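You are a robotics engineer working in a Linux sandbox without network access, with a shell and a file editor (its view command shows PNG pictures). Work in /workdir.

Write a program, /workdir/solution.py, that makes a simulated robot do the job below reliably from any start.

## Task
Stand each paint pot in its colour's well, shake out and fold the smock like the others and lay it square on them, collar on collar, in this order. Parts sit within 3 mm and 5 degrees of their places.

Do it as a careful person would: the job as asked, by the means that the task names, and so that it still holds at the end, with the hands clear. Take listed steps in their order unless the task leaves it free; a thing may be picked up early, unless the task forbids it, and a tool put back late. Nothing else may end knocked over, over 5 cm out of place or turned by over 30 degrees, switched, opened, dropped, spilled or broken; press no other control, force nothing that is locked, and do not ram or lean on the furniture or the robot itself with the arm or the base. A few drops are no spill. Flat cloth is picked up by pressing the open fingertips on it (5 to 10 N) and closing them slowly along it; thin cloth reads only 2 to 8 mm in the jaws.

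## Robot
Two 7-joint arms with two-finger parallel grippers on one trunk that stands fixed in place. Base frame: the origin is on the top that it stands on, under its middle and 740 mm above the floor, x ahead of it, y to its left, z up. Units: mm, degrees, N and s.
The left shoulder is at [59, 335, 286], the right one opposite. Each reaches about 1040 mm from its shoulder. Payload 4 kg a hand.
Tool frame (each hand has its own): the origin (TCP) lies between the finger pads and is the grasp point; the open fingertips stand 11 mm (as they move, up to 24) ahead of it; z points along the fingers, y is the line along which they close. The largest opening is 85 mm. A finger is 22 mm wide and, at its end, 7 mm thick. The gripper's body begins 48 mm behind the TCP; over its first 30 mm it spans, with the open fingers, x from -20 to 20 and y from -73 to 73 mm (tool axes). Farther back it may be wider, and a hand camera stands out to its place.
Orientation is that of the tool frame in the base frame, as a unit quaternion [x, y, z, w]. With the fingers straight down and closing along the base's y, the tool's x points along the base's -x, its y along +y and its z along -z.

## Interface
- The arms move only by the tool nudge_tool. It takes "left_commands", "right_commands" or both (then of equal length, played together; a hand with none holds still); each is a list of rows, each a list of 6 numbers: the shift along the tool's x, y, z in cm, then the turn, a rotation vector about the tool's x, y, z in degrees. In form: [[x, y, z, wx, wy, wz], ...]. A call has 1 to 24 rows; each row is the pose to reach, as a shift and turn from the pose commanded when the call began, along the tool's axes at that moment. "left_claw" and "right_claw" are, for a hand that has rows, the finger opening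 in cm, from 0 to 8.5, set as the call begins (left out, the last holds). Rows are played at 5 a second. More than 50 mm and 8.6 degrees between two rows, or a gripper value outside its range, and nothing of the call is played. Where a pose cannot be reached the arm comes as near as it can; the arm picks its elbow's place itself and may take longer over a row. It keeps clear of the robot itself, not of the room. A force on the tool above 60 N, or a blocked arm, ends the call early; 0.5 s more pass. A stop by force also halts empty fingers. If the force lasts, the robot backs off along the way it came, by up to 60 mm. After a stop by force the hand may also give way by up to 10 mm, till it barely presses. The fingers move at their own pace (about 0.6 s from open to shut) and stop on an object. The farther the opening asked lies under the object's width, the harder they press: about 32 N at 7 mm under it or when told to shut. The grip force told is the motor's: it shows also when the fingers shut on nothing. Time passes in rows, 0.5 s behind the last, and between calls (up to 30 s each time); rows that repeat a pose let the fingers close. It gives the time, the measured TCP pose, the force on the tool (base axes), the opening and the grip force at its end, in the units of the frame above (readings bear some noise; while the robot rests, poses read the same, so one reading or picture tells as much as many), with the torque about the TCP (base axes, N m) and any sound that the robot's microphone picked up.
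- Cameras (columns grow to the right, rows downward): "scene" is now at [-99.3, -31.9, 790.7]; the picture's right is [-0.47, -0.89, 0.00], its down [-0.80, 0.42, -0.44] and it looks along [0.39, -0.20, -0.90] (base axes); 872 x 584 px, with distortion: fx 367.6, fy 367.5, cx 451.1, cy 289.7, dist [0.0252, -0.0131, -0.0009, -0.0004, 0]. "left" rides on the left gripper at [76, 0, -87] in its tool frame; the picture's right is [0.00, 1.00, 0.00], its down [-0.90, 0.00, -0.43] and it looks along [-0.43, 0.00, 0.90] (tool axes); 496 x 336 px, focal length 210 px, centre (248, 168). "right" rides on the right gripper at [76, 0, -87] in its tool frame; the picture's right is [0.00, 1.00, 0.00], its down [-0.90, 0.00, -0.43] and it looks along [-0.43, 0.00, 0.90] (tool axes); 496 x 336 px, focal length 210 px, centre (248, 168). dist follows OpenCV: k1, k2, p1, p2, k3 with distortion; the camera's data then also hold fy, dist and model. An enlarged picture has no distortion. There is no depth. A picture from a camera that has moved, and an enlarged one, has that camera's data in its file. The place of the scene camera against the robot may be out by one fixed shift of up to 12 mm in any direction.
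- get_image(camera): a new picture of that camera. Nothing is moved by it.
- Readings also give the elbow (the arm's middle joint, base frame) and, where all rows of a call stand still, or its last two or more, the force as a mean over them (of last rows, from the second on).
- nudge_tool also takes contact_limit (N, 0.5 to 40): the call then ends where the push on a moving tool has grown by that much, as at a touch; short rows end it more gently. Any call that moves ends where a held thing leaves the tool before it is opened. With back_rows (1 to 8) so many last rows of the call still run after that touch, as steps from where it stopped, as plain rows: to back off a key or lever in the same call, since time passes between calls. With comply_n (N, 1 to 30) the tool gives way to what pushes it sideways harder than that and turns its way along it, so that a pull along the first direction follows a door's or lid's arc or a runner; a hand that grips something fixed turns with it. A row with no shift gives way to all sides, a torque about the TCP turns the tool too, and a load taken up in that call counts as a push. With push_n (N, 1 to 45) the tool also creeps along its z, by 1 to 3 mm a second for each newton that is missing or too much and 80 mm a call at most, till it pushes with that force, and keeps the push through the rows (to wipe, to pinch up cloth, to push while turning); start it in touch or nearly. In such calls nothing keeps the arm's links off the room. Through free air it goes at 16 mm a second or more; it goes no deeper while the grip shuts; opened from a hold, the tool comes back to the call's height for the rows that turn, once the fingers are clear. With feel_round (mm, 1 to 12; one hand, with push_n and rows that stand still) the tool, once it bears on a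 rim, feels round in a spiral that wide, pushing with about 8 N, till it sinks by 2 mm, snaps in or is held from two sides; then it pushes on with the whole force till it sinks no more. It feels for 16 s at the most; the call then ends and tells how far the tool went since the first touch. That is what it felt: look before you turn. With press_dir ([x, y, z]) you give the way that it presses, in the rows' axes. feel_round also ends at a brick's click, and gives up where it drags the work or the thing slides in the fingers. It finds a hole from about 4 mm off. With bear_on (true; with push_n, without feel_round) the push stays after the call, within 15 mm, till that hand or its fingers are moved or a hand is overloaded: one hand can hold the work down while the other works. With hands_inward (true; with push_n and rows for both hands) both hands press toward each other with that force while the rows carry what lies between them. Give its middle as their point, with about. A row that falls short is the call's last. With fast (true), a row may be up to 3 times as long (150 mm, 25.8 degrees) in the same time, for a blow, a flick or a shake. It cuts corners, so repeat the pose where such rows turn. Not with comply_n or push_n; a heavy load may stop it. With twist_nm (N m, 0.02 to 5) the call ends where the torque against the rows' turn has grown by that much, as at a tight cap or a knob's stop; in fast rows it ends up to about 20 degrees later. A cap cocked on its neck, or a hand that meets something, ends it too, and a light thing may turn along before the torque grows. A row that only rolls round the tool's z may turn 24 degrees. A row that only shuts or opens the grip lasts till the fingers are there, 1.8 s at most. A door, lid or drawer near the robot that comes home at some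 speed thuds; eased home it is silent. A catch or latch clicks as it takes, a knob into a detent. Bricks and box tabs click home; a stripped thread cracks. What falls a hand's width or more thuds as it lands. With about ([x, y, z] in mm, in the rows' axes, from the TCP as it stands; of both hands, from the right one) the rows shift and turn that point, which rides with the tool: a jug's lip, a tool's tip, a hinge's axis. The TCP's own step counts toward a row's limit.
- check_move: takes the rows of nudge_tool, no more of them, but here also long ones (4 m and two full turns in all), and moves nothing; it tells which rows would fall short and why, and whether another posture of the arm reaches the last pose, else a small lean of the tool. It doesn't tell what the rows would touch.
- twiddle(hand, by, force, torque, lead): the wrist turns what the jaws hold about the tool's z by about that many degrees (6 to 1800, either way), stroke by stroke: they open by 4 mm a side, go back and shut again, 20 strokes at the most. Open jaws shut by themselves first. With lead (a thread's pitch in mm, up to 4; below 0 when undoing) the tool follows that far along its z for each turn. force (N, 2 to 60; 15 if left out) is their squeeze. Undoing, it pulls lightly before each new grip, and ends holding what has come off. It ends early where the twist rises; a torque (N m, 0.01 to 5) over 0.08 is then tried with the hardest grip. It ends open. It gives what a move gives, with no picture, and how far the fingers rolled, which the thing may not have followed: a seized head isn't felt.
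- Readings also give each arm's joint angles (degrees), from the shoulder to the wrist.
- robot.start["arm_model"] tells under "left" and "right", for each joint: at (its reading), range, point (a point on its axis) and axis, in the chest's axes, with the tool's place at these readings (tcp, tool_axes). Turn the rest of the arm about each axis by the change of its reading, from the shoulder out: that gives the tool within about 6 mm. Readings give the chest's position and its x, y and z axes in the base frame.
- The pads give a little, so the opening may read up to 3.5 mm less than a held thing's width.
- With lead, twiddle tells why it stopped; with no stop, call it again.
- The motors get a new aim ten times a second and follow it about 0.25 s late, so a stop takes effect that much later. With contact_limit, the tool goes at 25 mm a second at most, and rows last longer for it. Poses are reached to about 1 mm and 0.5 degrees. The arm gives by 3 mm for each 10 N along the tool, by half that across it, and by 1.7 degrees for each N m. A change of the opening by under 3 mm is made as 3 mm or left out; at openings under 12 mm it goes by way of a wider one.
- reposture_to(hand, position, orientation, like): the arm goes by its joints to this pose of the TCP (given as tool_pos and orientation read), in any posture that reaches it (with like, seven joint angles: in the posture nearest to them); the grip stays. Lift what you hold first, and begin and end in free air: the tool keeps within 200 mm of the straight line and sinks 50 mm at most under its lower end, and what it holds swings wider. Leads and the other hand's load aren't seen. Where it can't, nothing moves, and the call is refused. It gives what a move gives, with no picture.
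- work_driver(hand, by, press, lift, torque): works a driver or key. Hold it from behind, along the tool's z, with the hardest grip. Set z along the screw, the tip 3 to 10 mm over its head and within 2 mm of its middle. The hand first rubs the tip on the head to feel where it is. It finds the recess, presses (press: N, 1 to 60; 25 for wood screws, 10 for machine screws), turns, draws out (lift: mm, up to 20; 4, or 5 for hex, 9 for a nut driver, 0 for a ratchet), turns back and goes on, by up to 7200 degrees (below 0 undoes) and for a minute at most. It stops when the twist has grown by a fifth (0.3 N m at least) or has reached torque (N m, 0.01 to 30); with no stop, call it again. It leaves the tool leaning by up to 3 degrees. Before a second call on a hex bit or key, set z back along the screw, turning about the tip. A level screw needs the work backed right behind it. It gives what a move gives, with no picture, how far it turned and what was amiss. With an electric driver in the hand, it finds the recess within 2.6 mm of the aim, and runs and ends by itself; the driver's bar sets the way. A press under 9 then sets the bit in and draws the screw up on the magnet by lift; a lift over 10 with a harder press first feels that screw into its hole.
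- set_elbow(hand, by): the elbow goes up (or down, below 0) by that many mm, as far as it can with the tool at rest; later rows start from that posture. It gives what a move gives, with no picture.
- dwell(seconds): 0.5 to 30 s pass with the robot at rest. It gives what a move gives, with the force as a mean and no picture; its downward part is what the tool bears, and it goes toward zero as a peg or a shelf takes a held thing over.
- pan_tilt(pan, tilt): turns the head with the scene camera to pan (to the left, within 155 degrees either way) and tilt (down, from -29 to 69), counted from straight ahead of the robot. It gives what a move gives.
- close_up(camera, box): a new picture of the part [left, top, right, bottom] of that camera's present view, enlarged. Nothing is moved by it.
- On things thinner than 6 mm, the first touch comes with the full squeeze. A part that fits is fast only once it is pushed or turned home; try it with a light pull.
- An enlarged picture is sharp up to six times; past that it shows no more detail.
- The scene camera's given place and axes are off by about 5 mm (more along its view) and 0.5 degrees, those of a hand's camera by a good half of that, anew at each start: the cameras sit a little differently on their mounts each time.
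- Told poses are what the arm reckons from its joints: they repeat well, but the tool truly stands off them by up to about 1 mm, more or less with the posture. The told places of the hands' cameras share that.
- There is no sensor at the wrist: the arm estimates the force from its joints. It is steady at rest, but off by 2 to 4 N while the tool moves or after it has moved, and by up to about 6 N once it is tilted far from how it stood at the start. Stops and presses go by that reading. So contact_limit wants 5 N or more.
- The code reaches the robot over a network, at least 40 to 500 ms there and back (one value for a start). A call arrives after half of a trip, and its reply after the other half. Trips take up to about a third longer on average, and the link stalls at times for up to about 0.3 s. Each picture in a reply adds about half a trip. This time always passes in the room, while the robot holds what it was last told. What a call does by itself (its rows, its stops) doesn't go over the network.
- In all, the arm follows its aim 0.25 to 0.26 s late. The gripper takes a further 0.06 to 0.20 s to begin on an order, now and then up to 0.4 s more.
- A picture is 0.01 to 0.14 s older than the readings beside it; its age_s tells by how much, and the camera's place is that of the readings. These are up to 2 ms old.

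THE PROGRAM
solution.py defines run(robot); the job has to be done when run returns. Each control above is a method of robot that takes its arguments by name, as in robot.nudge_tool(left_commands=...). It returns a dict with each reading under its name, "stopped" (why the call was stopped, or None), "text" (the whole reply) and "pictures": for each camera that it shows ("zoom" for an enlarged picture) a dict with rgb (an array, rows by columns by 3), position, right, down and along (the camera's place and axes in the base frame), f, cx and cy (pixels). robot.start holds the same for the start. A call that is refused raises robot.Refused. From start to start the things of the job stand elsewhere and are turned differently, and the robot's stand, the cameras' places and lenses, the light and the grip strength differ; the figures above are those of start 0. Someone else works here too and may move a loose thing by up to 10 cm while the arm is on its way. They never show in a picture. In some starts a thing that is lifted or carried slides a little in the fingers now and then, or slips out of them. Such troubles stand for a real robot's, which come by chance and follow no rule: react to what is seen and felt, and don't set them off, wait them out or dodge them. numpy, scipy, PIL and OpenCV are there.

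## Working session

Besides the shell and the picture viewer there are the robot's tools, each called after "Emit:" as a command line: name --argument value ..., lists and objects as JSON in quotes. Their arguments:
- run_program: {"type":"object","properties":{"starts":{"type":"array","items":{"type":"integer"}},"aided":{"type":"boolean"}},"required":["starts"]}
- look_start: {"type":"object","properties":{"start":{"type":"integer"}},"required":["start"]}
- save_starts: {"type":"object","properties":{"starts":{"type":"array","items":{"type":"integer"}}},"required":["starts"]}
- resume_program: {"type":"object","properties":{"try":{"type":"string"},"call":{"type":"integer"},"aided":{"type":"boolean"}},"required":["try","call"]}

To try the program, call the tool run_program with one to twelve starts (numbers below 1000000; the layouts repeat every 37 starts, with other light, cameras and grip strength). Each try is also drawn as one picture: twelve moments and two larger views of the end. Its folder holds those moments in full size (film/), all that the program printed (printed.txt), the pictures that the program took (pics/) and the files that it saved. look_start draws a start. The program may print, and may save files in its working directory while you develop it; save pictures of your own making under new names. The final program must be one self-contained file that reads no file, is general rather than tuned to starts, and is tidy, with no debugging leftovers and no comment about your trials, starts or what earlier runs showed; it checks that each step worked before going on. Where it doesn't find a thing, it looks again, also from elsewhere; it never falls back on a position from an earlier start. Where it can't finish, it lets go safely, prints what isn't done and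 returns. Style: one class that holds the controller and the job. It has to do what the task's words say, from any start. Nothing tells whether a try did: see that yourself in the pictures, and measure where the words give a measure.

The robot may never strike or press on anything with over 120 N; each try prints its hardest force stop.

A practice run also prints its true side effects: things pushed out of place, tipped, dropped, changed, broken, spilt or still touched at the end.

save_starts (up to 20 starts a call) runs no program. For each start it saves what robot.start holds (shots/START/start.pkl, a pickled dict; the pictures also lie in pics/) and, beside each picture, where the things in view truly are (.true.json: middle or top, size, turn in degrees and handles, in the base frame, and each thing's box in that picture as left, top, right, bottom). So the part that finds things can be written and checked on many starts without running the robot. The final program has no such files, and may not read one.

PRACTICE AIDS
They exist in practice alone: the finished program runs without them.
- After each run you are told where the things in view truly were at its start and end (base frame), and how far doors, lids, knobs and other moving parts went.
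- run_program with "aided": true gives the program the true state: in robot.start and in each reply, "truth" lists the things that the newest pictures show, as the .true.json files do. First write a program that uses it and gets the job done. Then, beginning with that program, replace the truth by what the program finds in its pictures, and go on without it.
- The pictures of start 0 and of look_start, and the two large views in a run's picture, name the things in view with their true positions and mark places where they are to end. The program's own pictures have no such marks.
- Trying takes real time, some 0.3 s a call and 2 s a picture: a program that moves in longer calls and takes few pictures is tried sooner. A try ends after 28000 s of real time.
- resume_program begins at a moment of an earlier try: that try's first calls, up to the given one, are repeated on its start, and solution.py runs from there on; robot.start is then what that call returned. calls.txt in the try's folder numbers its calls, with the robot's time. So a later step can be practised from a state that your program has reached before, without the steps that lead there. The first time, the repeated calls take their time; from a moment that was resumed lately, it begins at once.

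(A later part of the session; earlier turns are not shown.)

```bash
cd /workdir && cat src/b_core.py
```

```text
class Job:
    """The controller and the job."""

    def __init__(self, robot):
        self.robot = robot
        self.state = robot.start
        chest = np.array(self.state['chest position'])
        models = self.state['arm_model']
        self.shoulder = {h: chest + [*models[h]['point'][0][:2], models[h]['point'][1][2]] for h in HANDS}
        self.handed = {h: np.sign(models[h]['axis'][0][2]) for h in HANDS}
        self.table_colour = {}
        self.mount_error = {}
        self.scene_shift = np.zeros(3)
        self.last_hand, self.lid_width = 'right', 2 * LID_RADIUS
        self.forward = self.leftward = self.far = None
        self.left = -np.inf
        self.wells, self.pots, self.seated = {}, {}, set()
        self.pile = self.smock = None
        self.blocked = []

    # ---------------------------------------------------------------- arms

    def call(self, control, **arguments):
        reply = getattr(self.robot, control)(**arguments)
        if 'left_tool_pos' in reply:
            self.state = reply
        return reply

    def where(self, hand):
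        frame = Rotation.from_quat(self.state[hand + '_orientation']).as_matrix()
        return pose_of(np.array(self.state[hand + '_tool_pos']) + TCP_TO_TIP * frame[:, 2], frame)

    def width(self, hand):
        return self.state[hand + '_grip_width']

    def posture(self, hand, p):
        """Elbow, wrist and the wrist's bend and roll at a pose, with the elbow at its highest."""
        fingers = axes(p)[:, 2]
        wrist = p[:3] - WRIST_TO_TIP * fingers
        span = wrist - self.shoulder[hand]
        length = np.clip(norm(span), UPPER_ARM - FOREARM + 1, UPPER_ARM + FOREARM - 1)
        corner = np.arccos((UPPER_ARM ** 2 + length ** 2 - FOREARM ** 2) / (2 * UPPER_ARM * length))
        rise = np.arctan2(span[2], norm(span[:2])) + corner
        elbow = self.shoulder[hand] + UPPER_ARM * np.r_[np.cos(rise) * heading(bearing(span)), np.sin(rise)]
        bend = np.degrees(np.arccos(np.clip(fingers @ (wrist - elbow) / norm(wrist - elbow), -1, 1)))
        return elbow, wrist, bend, wrap(p[3] - bearing(span))

    def slack(self, hand, p):
        """By how much a pose keeps inside each of the arm's limits."""
        _, wrist, bend, _ = self.posture(hand, p)
        span = wrist - self.shoulder[hand]
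        return np.array([norm(span) - 268, 705 - norm(span), norm(span[:2]) - 200, 3 * (111 - bend),
                         norm(wrist[:2] - self.shoulder[OTHER[hand]][:2]) - 200, norm(wrist[:2]) - 90])

    def in_reach(self, hand, p):
        return self.slack(hand, p).min() > 0

    def wall_room(self, p):
        """By how much the wrist keeps off the wall on the left; it needs more where the elbow is near the wall too."""
        wrist = p[:3] - WRIST_TO_TIP * axes(p)[:, 2]
        return self.left - wrist[:2] @ self.leftward - (210 if self.by_wall('left') else 130)

    def by_wall(self, hand):
        return self.left - self.shoulder[hand][:2] @ self.leftward < 175

    def gap(self, poses):
        """The least distance between the two arms, each taken as a chain of balls."""
        balls = []
        for hand, p in poses.items():
            joints = [self.shoulder[hand] * [1, 1, 0], self.shoulder[hand], *self.posture(hand, p)[:2], p[:3] - 150 * axes(p)[:, 2]]
            balls.append(np.vstack([np.linspace(joints[:-1], joints[1:], 9).reshape(-1, 3), p[:3] + HAND_BALLS[:, :3] @ axes(p).T]))
        radii = np.r_[np.full(36, ARM_RADIUS), HAND_BALLS[:, 3]]
        return (norm(balls[0][:, None] - balls[1]) - radii[:, None] - radii).min()

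    def feasible(self, poses):
        """The poses, leaned by as little as brings them in reach and keeps the arms apart."""
        poses = {h: self.reachable(h, p) for h, p in poses.items()}
        if len(poses) == 1 or self.gap(poses) > ARM_GAP - 3:
            return poses

        def leaned(leans):
            return {h: pose_of(p[:3], swing(lean) @ axes(p)) for (h, p), lean in zip(poses.items(), leans.reshape(2, 2))}

        def strain(leans):
            slack = [self.slack(h, p) - 4 for h, p in leaned(leans).items()]
            return np.r_[leans / 5, np.minimum(np.r_[self.gap(leaned(leans)) - ARM_GAP, np.ravel(slack)], 0)]

        return leaned(least_squares(strain, np.zeros(4), x_scale=10, max_nfev=20).x)

    def reachable(self, hand, p):
        """The pose, leaned off the wall and to or from the shoulder by as little as brings it in reach."""
        outward = heading(bearing(p[:2] - self.shoulder[hand][:2]))
        frame = swing(self.leftward * np.clip(np.degrees(-self.wall_room(p) / WRIST_TO_TIP), 0, 25)) @ axes(p)
        for angle in sorted(range(-50, 86, 2), key=abs):
            leaned = pose_of(p[:3], swing(outward * angle) @ frame)
            if self.in_reach(hand, leaned):
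                return leaned
        return p

    def between(self, hand, a, b, share):
        """A pose on the way from a to b; the wrist turns the way that stays inside its range."""
        roll = [self.posture(hand, p)[3] for p in (a, b)]
        swept = wrap((b[3] - roll[1]) - (a[3] - roll[0]))
        step = b - a
        step[3] = roll[1] - roll[0] + swept
        return a + share * step

    def rows(self, ways, step, turn):
        """Poses of equal number for the hands, through their waypoints, in steps that the arm takes."""
        path = [{h: self.where(h) for h in ways}]

        def steps(goals, slack):
            first, last = path[-1], self.feasible(goals)
            count = max(1, int(np.ceil(max(self.stride(first[h], last[h], step, turn) for h in ways) - slack)))
            return [{h: self.between(h, first[h], last[h], (i + 1) / count) for h in ways} for i in range(count)]

        for waypoints in zip(*ways.values()):
            for marks in steps(dict(zip(ways, waypoints)), 0):
                path += steps(marks, 0.05)
        return {h: [row[h] for row in path[1:]] for h in ways}

    @staticmethod
    def stride(a, b, step, turn):
        first, second = axes(a), axes(b)
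        shift = norm(b[:3] - a[:3] - TCP_TO_TIP * (second[:, 2] - first[:, 2]))
        angle = np.degrees(np.arccos(np.clip((np.trace(first.T @ second) - 1) / 2, -1, 1)))
        return max(shift / step, angle / turn)

    def play(self, paths, claws=None, **options):
        """Plays poses as rows; returns why the robot stopped, if it did."""
        for first in range(0, len(next(iter(paths.values()))), 24):
            arguments = dict(options)
            for hand, path in paths.items():
                here = self.where(hand)
                frame = axes(here)
                arguments[hand + '_commands'] = [
                    [*(frame.T @ (p[:3] - here[:3] - TCP_TO_TIP * (axes(p)[:, 2] - frame[:, 2])) / 10).tolist(),
                     *Rotation.from_matrix(frame.T @ axes(p)).as_rotvec(degrees=True).tolist()]
                    for p in path[first:first + 24]]
                if claws and hand in claws:
                    arguments[hand + '_claw'] = claws[hand] / 10
            try:
                stopped = self.call('nudge_tool', **arguments)['stopped']
            except self.robot.Refused as refusal:
                stopped = str(refusal)
            if stopped:
                return stopped
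        return None

    def move(self, ways, claws=None, step=44, turn=7.5, rest=0, **options):
        """Takes hands through waypoints; true if they arrive."""
        ways = {h: [w] if isinstance(w, np.ndarray) else w for h, w in ways.items()}
        paths = {h: path + path[-1:] * rest for h, path in self.rows(ways, step, turn).items()}
        if self.play(paths, claws, **options):
            return False
        return all(self.stride(self.where(h), path[-1], 12, 4) < 1 for h, path in paths.items())

    def grip(self, claws, rows=1, **options):
        arguments = {h + '_commands': [[0] * 6] * rows for h in claws}
        arguments.update({h + '_claw': width / 10 for h, width in claws.items() if width is not None})
        return self.call('nudge_tool', **arguments, **options)

    def raise_elbow(self, hand):
        """Brings back an elbow that has drifted to the side or behind the shoulder, or a wrist that has bent over."""
        here, joints = self.where(hand), self.state[hand + '_joint angles']
        drift = self.state[hand + '_elbow'] - self.posture(hand, here)[0]
        astray = joints[5] < 0 or joints[1] < 3 and here[2] > 300 or self.by_wall(hand) and drift[:2] @ self.leftward > 18
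        if astray and self.state[hand + '_gripper_force'] < 5:
            self.unwind(hand)
        elif norm(drift) > 90:
            try:
                self.call('set_elbow', hand=hand, by=250)
            except self.robot.Refused:
                pass

    def travel(self, hand, goal, claw=None, height=130):
        """Takes one hand to a pose, over the things on the table."""
        self.raise_elbow(hand)
        here = self.where(hand)
        way = [goal]
        if norm(goal[:2] - here[:2]) > 15 or abs(wrap(goal[3] - here[3])) > 15:
            way = [pose(p, height, p[3], p[4:]) for p in (here, goal) if p[2] < height - 5] + way
        return self.move({hand: way}, None if claw is None else {hand: claw})

    def rest_pose(self, hand):
        """Where a hand waits: high over the table, clear of the pots and of the wall on the left."""
        base = self.shoulder[hand][:2]
        middle = self.holder() @ self.leftward
        side = min(middle + 380, self.left - 150) if hand == 'left' else middle - 420
        offset = np.clip(side - base @ self.leftward, *((-60, 300) if hand == 'left' else (-300, 0)))
        point = base + self.spot(np.sqrt(420 ** 2 - offset ** 2), offset)
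        return pose(point, 330, bearing(point - base))

    def park(self, hand):
        goal = self.rest_pose(hand)
        if norm(self.where(hand)[:3] - goal[:3]) > 40 and (self.by_wall(hand) or not self.travel(hand, goal, 85)):
            self.unwind(hand)

    def unwind(self, hand):
        """Goes by the joints to the rest pose, with the elbow up and off the wall, and the wrist in mid range."""
        here, goal = self.where(hand), self.rest_pose(hand)
        if here[2] < 170:
            self.move({hand: pose(here, 180, here[3], here[4:])})
        elbow, _, bend, _ = self.posture(hand, goal)
        slope = np.degrees(np.arccos((elbow - self.shoulder[hand])[2] / UPPER_ARM))
        aside = 25 * self.by_wall(hand)
        joints = [self.handed[hand] * (goal[3] - aside), slope, aside, 180 - bend - slope, 0, bend, 0]
        try:
            self.call('reposture_to', hand=hand, position=(goal[:3] + [0, 0, TCP_TO_TIP]).tolist(),
                      orientation=Rotation.from_matrix(axes(goal)).as_quat().tolist(), like=list(map(float, joints)))
        except self.robot.Refused:
            self.move({hand: goal})

    # ---------------------------------------------------------------- cameras

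    def camera_pose(self, hand, point, height, yaw, pitch=0):
        """The pose that puts a hand's camera at this height over a point."""
        p = pose(point, height, yaw, heading(yaw) * pitch)
        for _ in range(3):
            p[:3] = np.r_[point, height] - axes(p) @ CAMERA_FROM_TIP
            p = self.reachable(hand, p)
        return p

    def view_pose(self, hand, point, height, yaw):
        """A pose whose camera, at this height, has a point in the middle of its free view, from as steeply as it can."""
        outward = heading(bearing(point[:2] - self.shoulder[hand][:2]))
        poses = []
        for angle in sorted(range(-30, 50, 2), key=abs):
            frame = swing(outward * angle) @ axes(pose(point, 0, yaw, heading(yaw) * 5))
            sight = frame @ [-0.16, 0, 1]
            poses.append(pose_of(point + sight / sight[2] * (height - point[2]) - frame @ CAMERA_FROM_TIP, frame))
        return next((p for p in poses if self.in_reach(hand, p)), poses[0])

    def corrected(self, picture, error):
        """A hand camera's picture with the error of its mount (shift, turn; camera axes) taken out."""
        frame = np.array([picture[k] for k in ('right', 'down', 'along')]).T
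        right, down, along = (frame @ Rotation.from_rotvec(error[3:], degrees=True).as_matrix()).T
        return dict(picture, position=picture['position'] + frame @ error[:3], right=right, down=down, along=along)

    def prepared(self, camera, picture, whole):
        """Adds a picture's colours as shares of the table's, which takes out the light and the cast."""
        rgb = cv2.GaussianBlur(picture['rgb'].astype(np.float32), (0, 0), 0.7)
        if whole:
            points = grid((200, -100), 900, 15)
            bare = norm(points - [150, -100]) < 450 if self.far is None else self.on_table(points, 20)
            seen = sample(dict(picture, tones=rgb), lifted(points, 0))[bare]
            r, g, b = seen.T
            seen = seen[(r < 1.14 * g) & (r > 0.75 * g) & (b > 0.68 * g) & (b < 1.1 * g) & (g > 70)]
            if len(seen) > 60 or camera not in self.table_colour:
                self.table_colour[camera] = np.median(seen if len(seen) else rgb.reshape(-1, 3), 0)
        picture = dict(picture, tones=rgb / self.table_colour[camera])
        if camera == 'scene':
            return dict(picture, position=picture['position'] + self.scene_shift)
        return self.corrected(picture, self.mount_error[camera]) if camera in self.mount_error else picture

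    def look(self, camera):
        picture = self.prepared(camera, self.call('get_image', camera=camera)['pictures'][camera], True)
        if camera != 'scene':
            picture['tones'][int(CLEAR_ROWS * len(picture['tones'])):] = np.nan
        return picture

    def enlarge(self, camera, picture, point, reach):
        """A close-up of what lies within reach of a point that the picture shows."""
        corners = project(picture, lifted(grid(point, reach, 2 * reach), point[2])).reshape(-1, 2)
        size = picture['tones'].shape[1::-1]
        low = np.clip(corners.min(0), 0, np.subtract(size, 24))
        box = [*low, *np.clip(corners.max(0), low + 24, size)]
        reply = self.call('close_up', camera=camera, box=[int(x) for x in box])
        return self.prepared(camera, reply['pictures']['zoom'], False)

    # ---------------------------------------------------------------- the table

    def on_table(self, points, margin=0):
        """Which plane points lie between the robot and the table's far edge."""
        ahead = points @ self.forward
        return (ahead > self.far - 760) & (ahead < self.far - margin)

    def spot(self, ahead, aside):
        """The plane point with these coordinates along the table's axes."""
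        return ahead * self.forward + aside * self.leftward

    def find_table(self, picture):
        """Finds the table's far edge and its axes; true if a long straight edge shows."""
        points = grid((200, -150), 1100, 4)
        tones = sample(picture, lifted(points, 0))
        top = np.any(blobs(tidy(coloured(tones, 'table'), 2, 4))[:2], 0)
        inside = cv2.erode(np.isfinite(tones[..., 0]).astype(np.uint8), disc(4)) > 0
        border = points[rim(top) & inside]
        best = 0
        for angle in np.arange(-60, 60, 0.25):
            counts, steps = np.histogram(border @ heading(angle), np.arange(250, 1000, 3))
            counts = np.convolve(counts, [1, 2, 1], 'same')
            if counts.max() > best:
                best, self.forward, self.far = counts.max(), heading(angle), steps[counts.argmax()] + 3.5
        self.leftward = across(self.forward)
        return best > 100

    def find_wall(self, picture):
        """Takes the wall on the left to stand where the table ends, as far as pictures have shown it."""
        points = grid((200, 100), 800, 4)
        bare = tidy(coloured(sample(picture, lifted(points, 0)), 'table'), 1, 6) & self.on_table(points, 30)
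        if bare.any():
            self.left = max(self.left, np.percentile(points[bare] @ self.leftward, 99.7))
```

```bash
cd /workdir && cat src/c_pots.py
```

```text
    # ---------------------------------------------------------------- finding pots and wells

    def find_wells(self, picture):
        """The rough middle of each coloured well that the picture shows in the beech holder."""
        points = grid((300, 0), 500, 2)
        tones = sample(picture, lifted(points, HOLDER_TOP))
        beech = (coloured(tones, 'beech') & self.on_table(points, 20)).astype(np.float32)
        near = cv2.filter2D(beech, -1, disc(45) / disc(45).sum())
        holder = norm(points - points.reshape(-1, 2)[near.argmax()]) < 130
        inner = np.pad(disc(12), 4).astype(np.float32)
        outer = disc(16) - np.pad(disc(13), 3).astype(np.float32)
        surround = cv2.filter2D(beech, -1, outer / outer.sum())
        wells = {}
        for colour in COLOURS:
            mask = tidy(coloured(tones, colour), 2, 1).astype(np.float32)
            score = (cv2.filter2D(mask, -1, inner / inner.sum() - outer / outer.sum()) + surround / 2) * holder
            if score.max() > 0.8:
                wells[colour] = points.reshape(-1, 2)[score.argmax()]
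        return wells

    def find_pots(self, picture):
        """The rough middle of each pot that the picture shows outside its well."""
        middle = np.mean(list(self.wells.values()), 0)
        points = grid(middle, 600, 2.5)
        tones = sample(picture, lifted(points, 28))
        free = self.on_table(points, -45)
        for well in self.wells.values():
            free &= norm(points - well) > RING_RADIUS + 7
        pots = {}
        for colour in set(COLOURS) - self.seated:
            found = [points[b] for b in blobs(tidy(coloured(tones, colour) & free, 5, 3))]
            found = [p.mean(0) for p in found if 100 < len(p) < 620 and norm(p - p.mean(0)).max() < 52]
            found = [p for p in found if norm(p - [-30, 0]) > 115]
            if found:
                pots[colour] = min(found, key=lambda p: norm(p - self.pots.get(colour, middle)))
        return pots

    def survey(self):
        """Finds the table and the wells with the head camera, turning it if need be; true if found."""
        for view in (None, (0, 60), (-30, 55), (25, 55)):
            if view:
                self.call('pan_tilt', pan=view[0], tilt=view[1])
            picture = self.look('scene')
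            if self.find_table(picture):
                self.wells = self.find_wells(picture)
                if len(self.wells) == len(COLOURS):
                    self.find_wall(picture)
                    return True
        return False

    def holder(self):
        return np.mean(list(self.wells.values()), 0)

    def off_holder(self, points):
        return outside(points, np.r_[self.holder() + 6 * self.forward, bearing(self.forward)], HOLDER)

    def ring(self, picture, colour):
        """The middle of a well's ring in a close view, or None."""
        centre, clearness = fit_circle(picture, np.r_[self.wells[colour], HOLDER_TOP], 8, [HOLE_RADIUS, RING_RADIUS])
        inside = coloured(sample(picture, lifted(grid(centre, 16, 2), HOLDER_TOP)), colour)
        self.note('ring', colour, centre, round(clearness, 2), inside.mean().round(2))
        return centre[:2] if clearness > 0.4 and inside.mean() > 0.25 else None

    def calibrate(self, hand):
        """Finds how a hand's camera sits on its mount, and the wells, from three views of the holder."""
        self.park(OTHER[hand])
        rough = self.holder()
        outward = bearing(rough - self.shoulder[hand][:2])
        sightings = []
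        for turn, height in ((-75, 280), (0, 400), (75, 280), (0, 250)):
            self.travel(hand, self.view_pose(hand, np.r_[self.holder(), HOLDER_TOP], height, outward + turn), 85)
            picture = self.look(hand)
            self.wells.update(self.find_wells(picture))
            picture = self.enlarge(hand, picture, np.r_[self.holder(), HOLDER_TOP], 100)
            rings = {colour: self.ring(picture, colour) for colour in COLOURS}
            sightings += [(picture, COLOURS.index(colour), project(picture, np.r_[centre, HOLDER_TOP]))
                          for colour, centre in rings.items() if centre is not None]

        def misfit(unknown):
            wells = lifted(unknown[6:].reshape(-1, 2), HOLDER_TOP)
            off = [(project(self.corrected(picture, unknown[:6]), wells[index]) - pixel) / picture['f'] * 260
                   for picture, index, pixel in sightings]
            return np.concatenate(off + [unknown[:3] / 30, unknown[3:6] / 3])

        if len(sightings) < 10 or len({index for _, index, _ in sightings}) < len(COLOURS):
            return False
        fit = least_squares(misfit, np.r_[np.zeros(6), np.ravel([self.wells[c] for c in COLOURS])],
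                            loss='cauchy', f_scale=0.5)
        self.wells = dict(zip(COLOURS, fit.x[6:].reshape(-1, 2)))
        if not self.mount_error:
            self.scene_shift = np.r_[self.holder() - rough, 0]
            self.far += self.scene_shift[:2] @ self.forward
        self.mount_error[hand] = fit.x[:6]
        self.note('calibrate', hand, len(sightings), fit.x, np.abs(fit.fun[:-6]).max(), self.scene_shift)
        return True

    def hover(self, hand, point, yaw=None, carrying=False):
        """Brings a hand's camera straight over a point, facing a way that keeps the point in view."""
        outward = bearing(point - self.shoulder[hand][:2])
        yaws = [outward + turn for turn in (0, 50, -50, 90, -90, 130, -130)]
        if yaw is not None:
            yaws.insert(0, yaw)
        poses = [self.camera_pose(hand, point, 215, angle, 5) for angle in yaws]
        poses = [p for p in poses if p[4:] @ heading(p[3]) > 0 and norm(p[:2]) > 125] or poses
        self.travel(hand, min(poses, key=lambda p: max(norm(p[4:]), 12)), None if carrying else 85, CARRY_HEIGHT)
        return self.look(hand)

    def measure_pot(self, hand, colour):
        """A pot's middle and, if it lies, the heading of its lid; None if it isn't where it was seen."""
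        guess = self.pots[colour]
        for _ in range(4):
            picture = self.hover(hand, guess)
            points = grid(guess, 150, 1.5)
            mask = coloured(sample(picture, lifted(points, 35)), colour) & self.on_table(points, -45)
            mask &= norm(points - self.wells[colour]) > RING_RADIUS + 4
            found = [points[b] for b in blobs(tidy(tidy(mask, 1, 3), 7, 5))]
            found = [p.mean(0) for p in found if 200 < len(p) < 2200]
            guess = min(found, key=lambda p: norm(p - guess), default=guess)
            if norm(guess - picture['position'][:2]) < 13:
                zoom = self.enlarge(hand, picture, np.r_[guess, 35], 45)
                lid, roundness = fit_circle(zoom, np.r_[guess, POT_HEIGHT + 5], 8 if found else 18, [LID_RADIUS], True)
                barrel, straightness = fit_lying_pot(zoom, guess)
                self.note('pot', colour, lid, round(roundness, 2), barrel, round(straightness, 2))
                if max(roundness, straightness) < 0.5:
                    return None
                around = sample(zoom, lifted(grid(guess, 32, 4), 0))
                on_wood = coloured(around, 'wood').sum() > coloured(around, 'table').sum() and self.on_table(guess, 40)
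                if roundness < straightness:
                    support = HOLDER_TOP - 3 if self.off_holder(barrel[:2]) < 0 else BOARD_TOP * on_wood
                    return np.r_[barrel[:2], LID_RADIUS + support], barrel[3]
                foot = min((0, BOARD_TOP, HOLDER_TOP)[int(on_wood):], key=lambda z: abs(z + POT_HEIGHT - lid[2]))
                return (np.r_[lid[:2], foot + POT_HEIGHT / 2], None) if lid[2] > HOLDER_TOP + 5 else None
        return None

    # ---------------------------------------------------------------- moving pots

    def room(self, p, opening, colour):
        """How far the hand at a pose stays from the mast and from all pots but one."""
        points = hand_points(p, opening)
        others = [self.wells[c] if c in self.seated else self.pots.get(c) for c in COLOURS if c != colour]
        gaps = [np.maximum(norm(points[:, :2] - other) - LID_RADIUS, points[:, 2] - 58).min()
                for other in others if other is not None]
        return min(gaps + [norm(points[:, :2]).min() - 75])

    def best_pose(self, hand, colour, point, pitch, yaws, opening):
        """Of the poses with the pads on a point, the one with most room and least twist, and its cost."""
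        best, parked = (np.inf, None), {OTHER[hand]: self.rest_pose(OTHER[hand])}
        for yaw in yaws:
            p = pose(point, point[2], yaw, heading(yaw) * pitch)
            p[:3] += PAD_TO_TIP * axes(p)[:, 2]
            roll = abs(self.posture(hand, p)[3])
            if roll < 150 and self.wall_room(p) > 0 and all(self.in_reach(hand, p + [0, 0, z, 0, 0, 0]) for z in (0, 70)):
                cost = roll / 30 + 3 * max(0, 9 - self.room(p, opening, colour))
                cost += self.by_wall(hand) * max(0, 90 - self.wall_room(p)) / 6
                cost += max(0, 2 * ARM_GAP - self.gap({hand: p, **parked})) / 2
                cost += sum(60 for h, q in self.blocked if h == hand and self.stride(p, q, 30, 22) < 1)
                best = min(best, (cost, p), key=lambda option: option[0])
        return best

    def free_spots(self, colour):
        """Bare places on the table, with room to turn a pot, that both arms reach."""
        spots = grid(self.holder(), 420, 35).reshape(-1, 2)
        beside = abs((spots - self.holder()) @ self.leftward)
        good = self.on_table(spots, 135) & (beside > 210) & (beside < 360) & (norm(spots) > 270)
        good &= (spots - self.holder()) @ self.forward > -60
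        for other in set(self.pots) - self.seated - {colour}:
            good &= norm(spots - self.pots[other]) > 160
        return sorted(spots[good], key=lambda spot: norm(spot - [330, 0]))[:4]

    @staticmethod
    def righting_grip(middle, lid):
        """Pad point, pitch and yaws of the slanted grip from which a lying pot can be turned upright."""
        return np.r_[middle[:2] + 12 * heading(lid), LID_RADIUS + 3], -35, [lid]

    def routes(self, hand, colour, middle, lid):
        """Ways to bring a pot nearer to its well: cost, pick and place pose, width, and whether it is the well."""
        around = np.arange(0, 360, 15)
        spots = self.free_spots(colour)
        pitches = (0, 10, -10, 20, -20, 30)
        legs = []
        if lid is None:
            for pitch in pitches:
                pick = (middle + [0, 0, PAD_HEIGHT - POT_HEIGHT / 2], pitch, around, 38)
                legs.append((0, pick, (np.r_[self.wells[colour], WELL_FLOOR + PAD_HEIGHT], pitch, around), True))
                legs += [(40, pick, (np.r_[spot, PAD_HEIGHT], pitch, around), False) for spot in spots[:1]]
        else:
            for spot in spots[:2]:
                fit = np.array([self.best_pose(hand, colour, *self.righting_grip(spot, a), 48)[0] < 9 for a in around])
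                headings = around[fit & np.roll(fit, 1) & np.roll(fit, -1)]
                for pitch, turn in itertools.product(pitches, (0, 90, 180, 270)):
                    height = LID_RADIUS + 5 + abs(pitch) / 6
                    width = POT_HEIGHT if turn % 180 else 37
                    pick = (middle + [0, 0, height - LID_RADIUS], pitch, [lid + turn], width)
                    legs.append((width, pick, (np.r_[spot, height], pitch, headings + turn), False))
            if middle[2] < LID_RADIUS + 1 and norm(middle[:2] - self.holder()) > 190:
                pick = (*self.righting_grip(middle, lid), 38)
                legs += [(0, pick, (np.r_[spot, POT_HEIGHT / 2 + 12], 55, around), False) for spot in spots]
        for cost, (pads, pitch, yaws, width), place, home in legs:
            first = self.best_pose(hand, colour, pads, pitch, yaws, width + 10)
            second = self.best_pose(hand, colour, *place, width + 8)
            yield cost + abs(pitch) / 3 + first[0] + second[0], first[1], second[1], width, home

    def way_up(self, hand, colour, pick, width):
        """Poses that lift a pot; near the table's edge it is first drawn in, where there is room, so it can't fall off."""
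        start = pick + [0, 0, 12, 0, 0, 0]
        short = 150 - (self.far - pick[:2] @ self.forward)
        others = np.reshape([point for c, point in self.pots.items() if c != colour] + list(self.wells.values()), (-1, 1, 2))
        way = [start]
        for share, turn in itertools.product((1, 0.6), (0, 25, -25, 50, -50)):
            path = np.linspace(start, start + np.r_[share * short * (np.tan(np.radians(turn)) * self.leftward - self.forward), 10, 0, 0, 0], 8)
            if short > 10 and norm(path[1:, :2] - others).min() > 55 and all(
                    self.room(p, width, colour) > 3 and self.in_reach(hand, p) for p in path[1:]):
                way.append(path[-1])
                break
        return way + [pose(way[-1], CARRY_HEIGHT, pick[3], pick[4:])]

    def take_pot(self, hand, colour, pick, width):
        """Grips a pot and lifts it; true if it is in the fingers."""
        back = -axes(pick)[:, 2]
        above = pick + np.r_[back * 45, 0, 0, 0]
        if not (self.travel(hand, above, width + 12, CARRY_HEIGHT) and self.move({hand: pick}, step=12)):
            self.blocked.append((hand, pick))
            return False
        self.grip({hand: width - 9}, 2)
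        return (abs(self.width(hand) - width) < 5 and self.move({hand: self.way_up(hand, colour, pick, width)}, step=25)
                and abs(self.width(hand) - width) < 5)

    def holds_pot(self, hand):
        return self.width(hand) > 32

    def lower(self, hand, place, gap):
        """Lowers a held pot, slowly over the last gap, till it bears; true if the arm gets there."""
        above = place + [0, 0, gap, 0, 0, 0]
        if self.travel(hand, above + [0, 0, 15, 0, 0, 0], height=CARRY_HEIGHT) and self.move({hand: above}, step=8, rest=1):
            self.move({hand: place - [0, 0, 6, 0, 0, 0]}, step=3, contact_limit=6)
            return True
        if self.holds_pot(hand):
            self.blocked.append((hand, place))
        return False

    def let_go(self, hand, opening):
        """Opens the fingers a little and draws them back along their own axis."""
        here = self.where(hand)
        self.grip({hand: opening}, 2)
        clear = here - np.r_[axes(here)[:, 2] * 40, 0, 0, 0]
        self.move({hand: [clear, pose(clear, max(clear[2], CARRY_HEIGHT), clear[3], clear[4:])]}, step=30)

    def aim_pot(self, hand, colour, place, slack):
        """The place pose set right by a look at the well and at the held pot; None if the pot has slid."""
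        picture = self.hover(hand, self.wells[colour], place[3], True)
        if not self.holds_pot(hand):
            return None
        self.wells[colour] = self.find_wells(picture).get(colour, self.wells[colour])
        centre = self.ring(self.enlarge(hand, picture, np.r_[self.wells[colour], HOLDER_TOP], 35), colour)
        if centre is None:
            return None
        self.wells[colour] = centre
        here = self.where(hand)
        upright = axes(place) @ axes(here).T
        frame = upright.T @ Rotation.from_euler('z', place[3], degrees=True).as_matrix()
        foot = here[:3] - PAD_TO_TIP * axes(here)[:, 2] - PAD_HEIGHT * frame[:, 2]
        shift, clearness = fit_held_pot(self.enlarge(hand, picture, foot + [0, 0, 25], 35), foot, frame)
        self.note('held', colour, shift, round(clearness, 2))
        if clearness > 0.45:
            if norm(shift) > slack:
                return None
            foot = foot + frame[:, ::2] @ shift
        return np.r_[np.r_[centre, WELL_FLOOR] - upright @ (foot - here[:3]), place[3:]]

    def seat_pot(self, hand, colour, place, slack):
        """Lowers the held pot into its well, feeling for it if it meets the rim; true once it is in."""
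        goal = self.aim_pot(hand, colour, place, slack)
        depth = HOLDER_TOP - WELL_FLOOR
        if goal is None or not self.lower(hand, goal, depth + 4):
            return False
        if self.where(hand)[2] - goal[2] > depth - 2.5 and self.holds_pot(hand):
            self.note('rim', colour, self.where(hand) - goal)
            self.grip({hand: None}, 2, push_n=7, feel_round=3, press_dir=(-axes(goal)[2]).tolist())
        self.note('seat', colour, self.where(hand) - goal)
        self.wells[colour] = self.wells[colour] + (self.where(hand) - goal)[:2]
        return self.holds_pot(hand) and self.where(hand)[2] - goal[2] < depth - 2.5

    def spare_place(self, hand, colour, pick, tip_over):
        """The pose that sets the held pot down on a free spot, upright or else so slanted that it comes to lie."""
        pitch = pick[4:] @ heading(pick[3])
        height, pitch = (33, max(pitch, 0) + 62) if tip_over else (PAD_HEIGHT, pitch)
        options = [self.best_pose(hand, colour, np.r_[spot, height], pitch, np.arange(0, 360, 15), 50)
                   for spot in self.free_spots(colour)]
        cost, place = min(options, key=lambda option: option[0], default=(np.inf, None))
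        return pick if cost == np.inf else place

    def stands_in_well(self, hand, colour):
        """Looks for a plain, level lid from two slants, which tell a pot in the well from one that leans or is on the rim."""
        top = np.r_[self.wells[colour], WELL_FLOOR + POT_HEIGHT]
        yaw = bearing(top[:2] - self.shoulder[hand][:2])
        seen = False
        for side in (1, -1):
            view = self.view_pose(hand, top + np.r_[65 * side * heading(yaw + 90), 0], 250, yaw)
            self.travel(hand, view, 85, CARRY_HEIGHT)
            zoom = self.enlarge(hand, self.look(hand), top, 40)
            lid, roundness = fit_circle(zoom, top, 4, [LID_RADIUS], True)
            tones = np.nan_to_num(sample(zoom, lifted(grid(lid, 14, 1), lid[2]))[disc(14) > 0])
            patchy = np.ptp(np.percentile(tones, [2, 98], axis=0), axis=0).max() / (tones.mean(0).max() + 0.5)
            self.note('seated', colour, lid - top, round(roundness, 2), round(patchy, 2))
            if patchy > 0.45:
                return False
            seen |= (roundness > 0.5 and patchy < (0.3 if colour == 'black' else 0.19)
                     and norm(lid[:2] - top[:2]) < 7 and abs(lid[2] - top[2]) < 6)
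        return seen

    def check_wells(self, colours):
        """Counts those of these pots as seated that stand in their wells; the others may lean there."""
        self.wells.update(self.find_wells(self.overlook(self.holder())))
        for colour in colours:
            if self.stands_in_well('right', colour):
                self.seated.add(colour)
            else:
                self.seated.discard(colour)
                self.pots[colour] = self.wells[colour]

    def look_for_pots(self):
        """Parks both hands and looks for the pots, with the head and then from above with the hands."""
        for hand in HANDS:
            self.park(hand)
        self.pots = self.find_pots(self.look('scene'))
        for hand, ahead, aside in (('left', 120, 200), ('right', 120, -200), ('right', -60, -60)):
            if len(self.pots) + len(self.seated) < len(COLOURS):
                point = self.holder() + self.spot(ahead, aside)
                self.travel(hand, self.view_pose(hand, np.r_[point, 0], 520, bearing(self.forward)), 85)
                self.pots = {**self.find_pots(self.look(hand)), **self.pots}
                self.park(hand)
        if missing := [colour for colour in COLOURS if colour not in self.seated and colour not in self.pots]:
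            self.check_wells(missing)

    def advance_pot(self, colour, earlier_moves):
        """Takes a pot one move nearer to its well; false if it has to be looked for again."""
        def cheapest(hand, middle, lid):
            route = min(self.routes(hand, colour, middle, lid), key=lambda r: r[0], default=(np.inf,))
            return (route[0] + 4 * (hand != self.last_hand), hand) + route[1:]

        hand = min(cheapest(h, np.r_[self.pots[colour], 27], None) for h in HANDS)[1]
        for _ in HANDS:
            self.park(OTHER[hand])
            found = self.measure_pot(hand, colour)
            if not found:
                return False
            self.last_hand, self.pots[colour] = hand, found[0][:2]
            cost, hand, *route = min(cheapest(h, *found) for h in HANDS)
            if hand == self.last_hand:
                break
        self.note('route', colour, cost, hand, route)
        if cost == np.inf or hand != self.last_hand:
            return False
        pick, place, width, home = route
        if not self.take_pot(hand, colour, pick, width):
            if self.holds_pot(hand):
                self.lower(hand, pick, 5)
            self.let_go(hand, width + 12)
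            return False
        if found[1] is None:
            self.lid_width = max(self.lid_width, self.width(hand))
        upside_down = found[1] is None and self.width(hand) < self.lid_width - 1.6
        if home and not upside_down and self.seat_pot(hand, colour, place, 4 + earlier_moves):
            self.let_go(hand, 46)
            if self.stands_in_well(hand, colour):
                self.seated.add(colour)
                del self.pots[colour]
            return colour in self.seated
        if home or upside_down:
            place = self.spare_place(hand, colour, pick, upside_down)
        down = any(self.holds_pot(hand) and self.lower(hand, p, 18) for p in (place, pick, pick))
        arrived, here = down and self.holds_pot(hand), self.where(hand)
        self.pots[colour] = (here[:3] - PAD_TO_TIP * axes(here)[:, 2])[:2]
        self.let_go(hand, width + 14)
        return arrived

    def stand_pots(self):
        """Stands every pot in its well; true if all are there."""
        self.look_for_pots()
        moves = dict.fromkeys(COLOURS, 0)
        while waiting := [c for c in self.pots if moves[c] < 10]:
            colour = min(waiting, key=lambda c: (not 0 < moves[c] < 5, norm(self.pots[c] - self.holder())))
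            if not self.advance_pot(colour, moves[colour]):
                self.look_for_pots()
            moves[colour] += 1
        return len(self.seated) == len(COLOURS)
```

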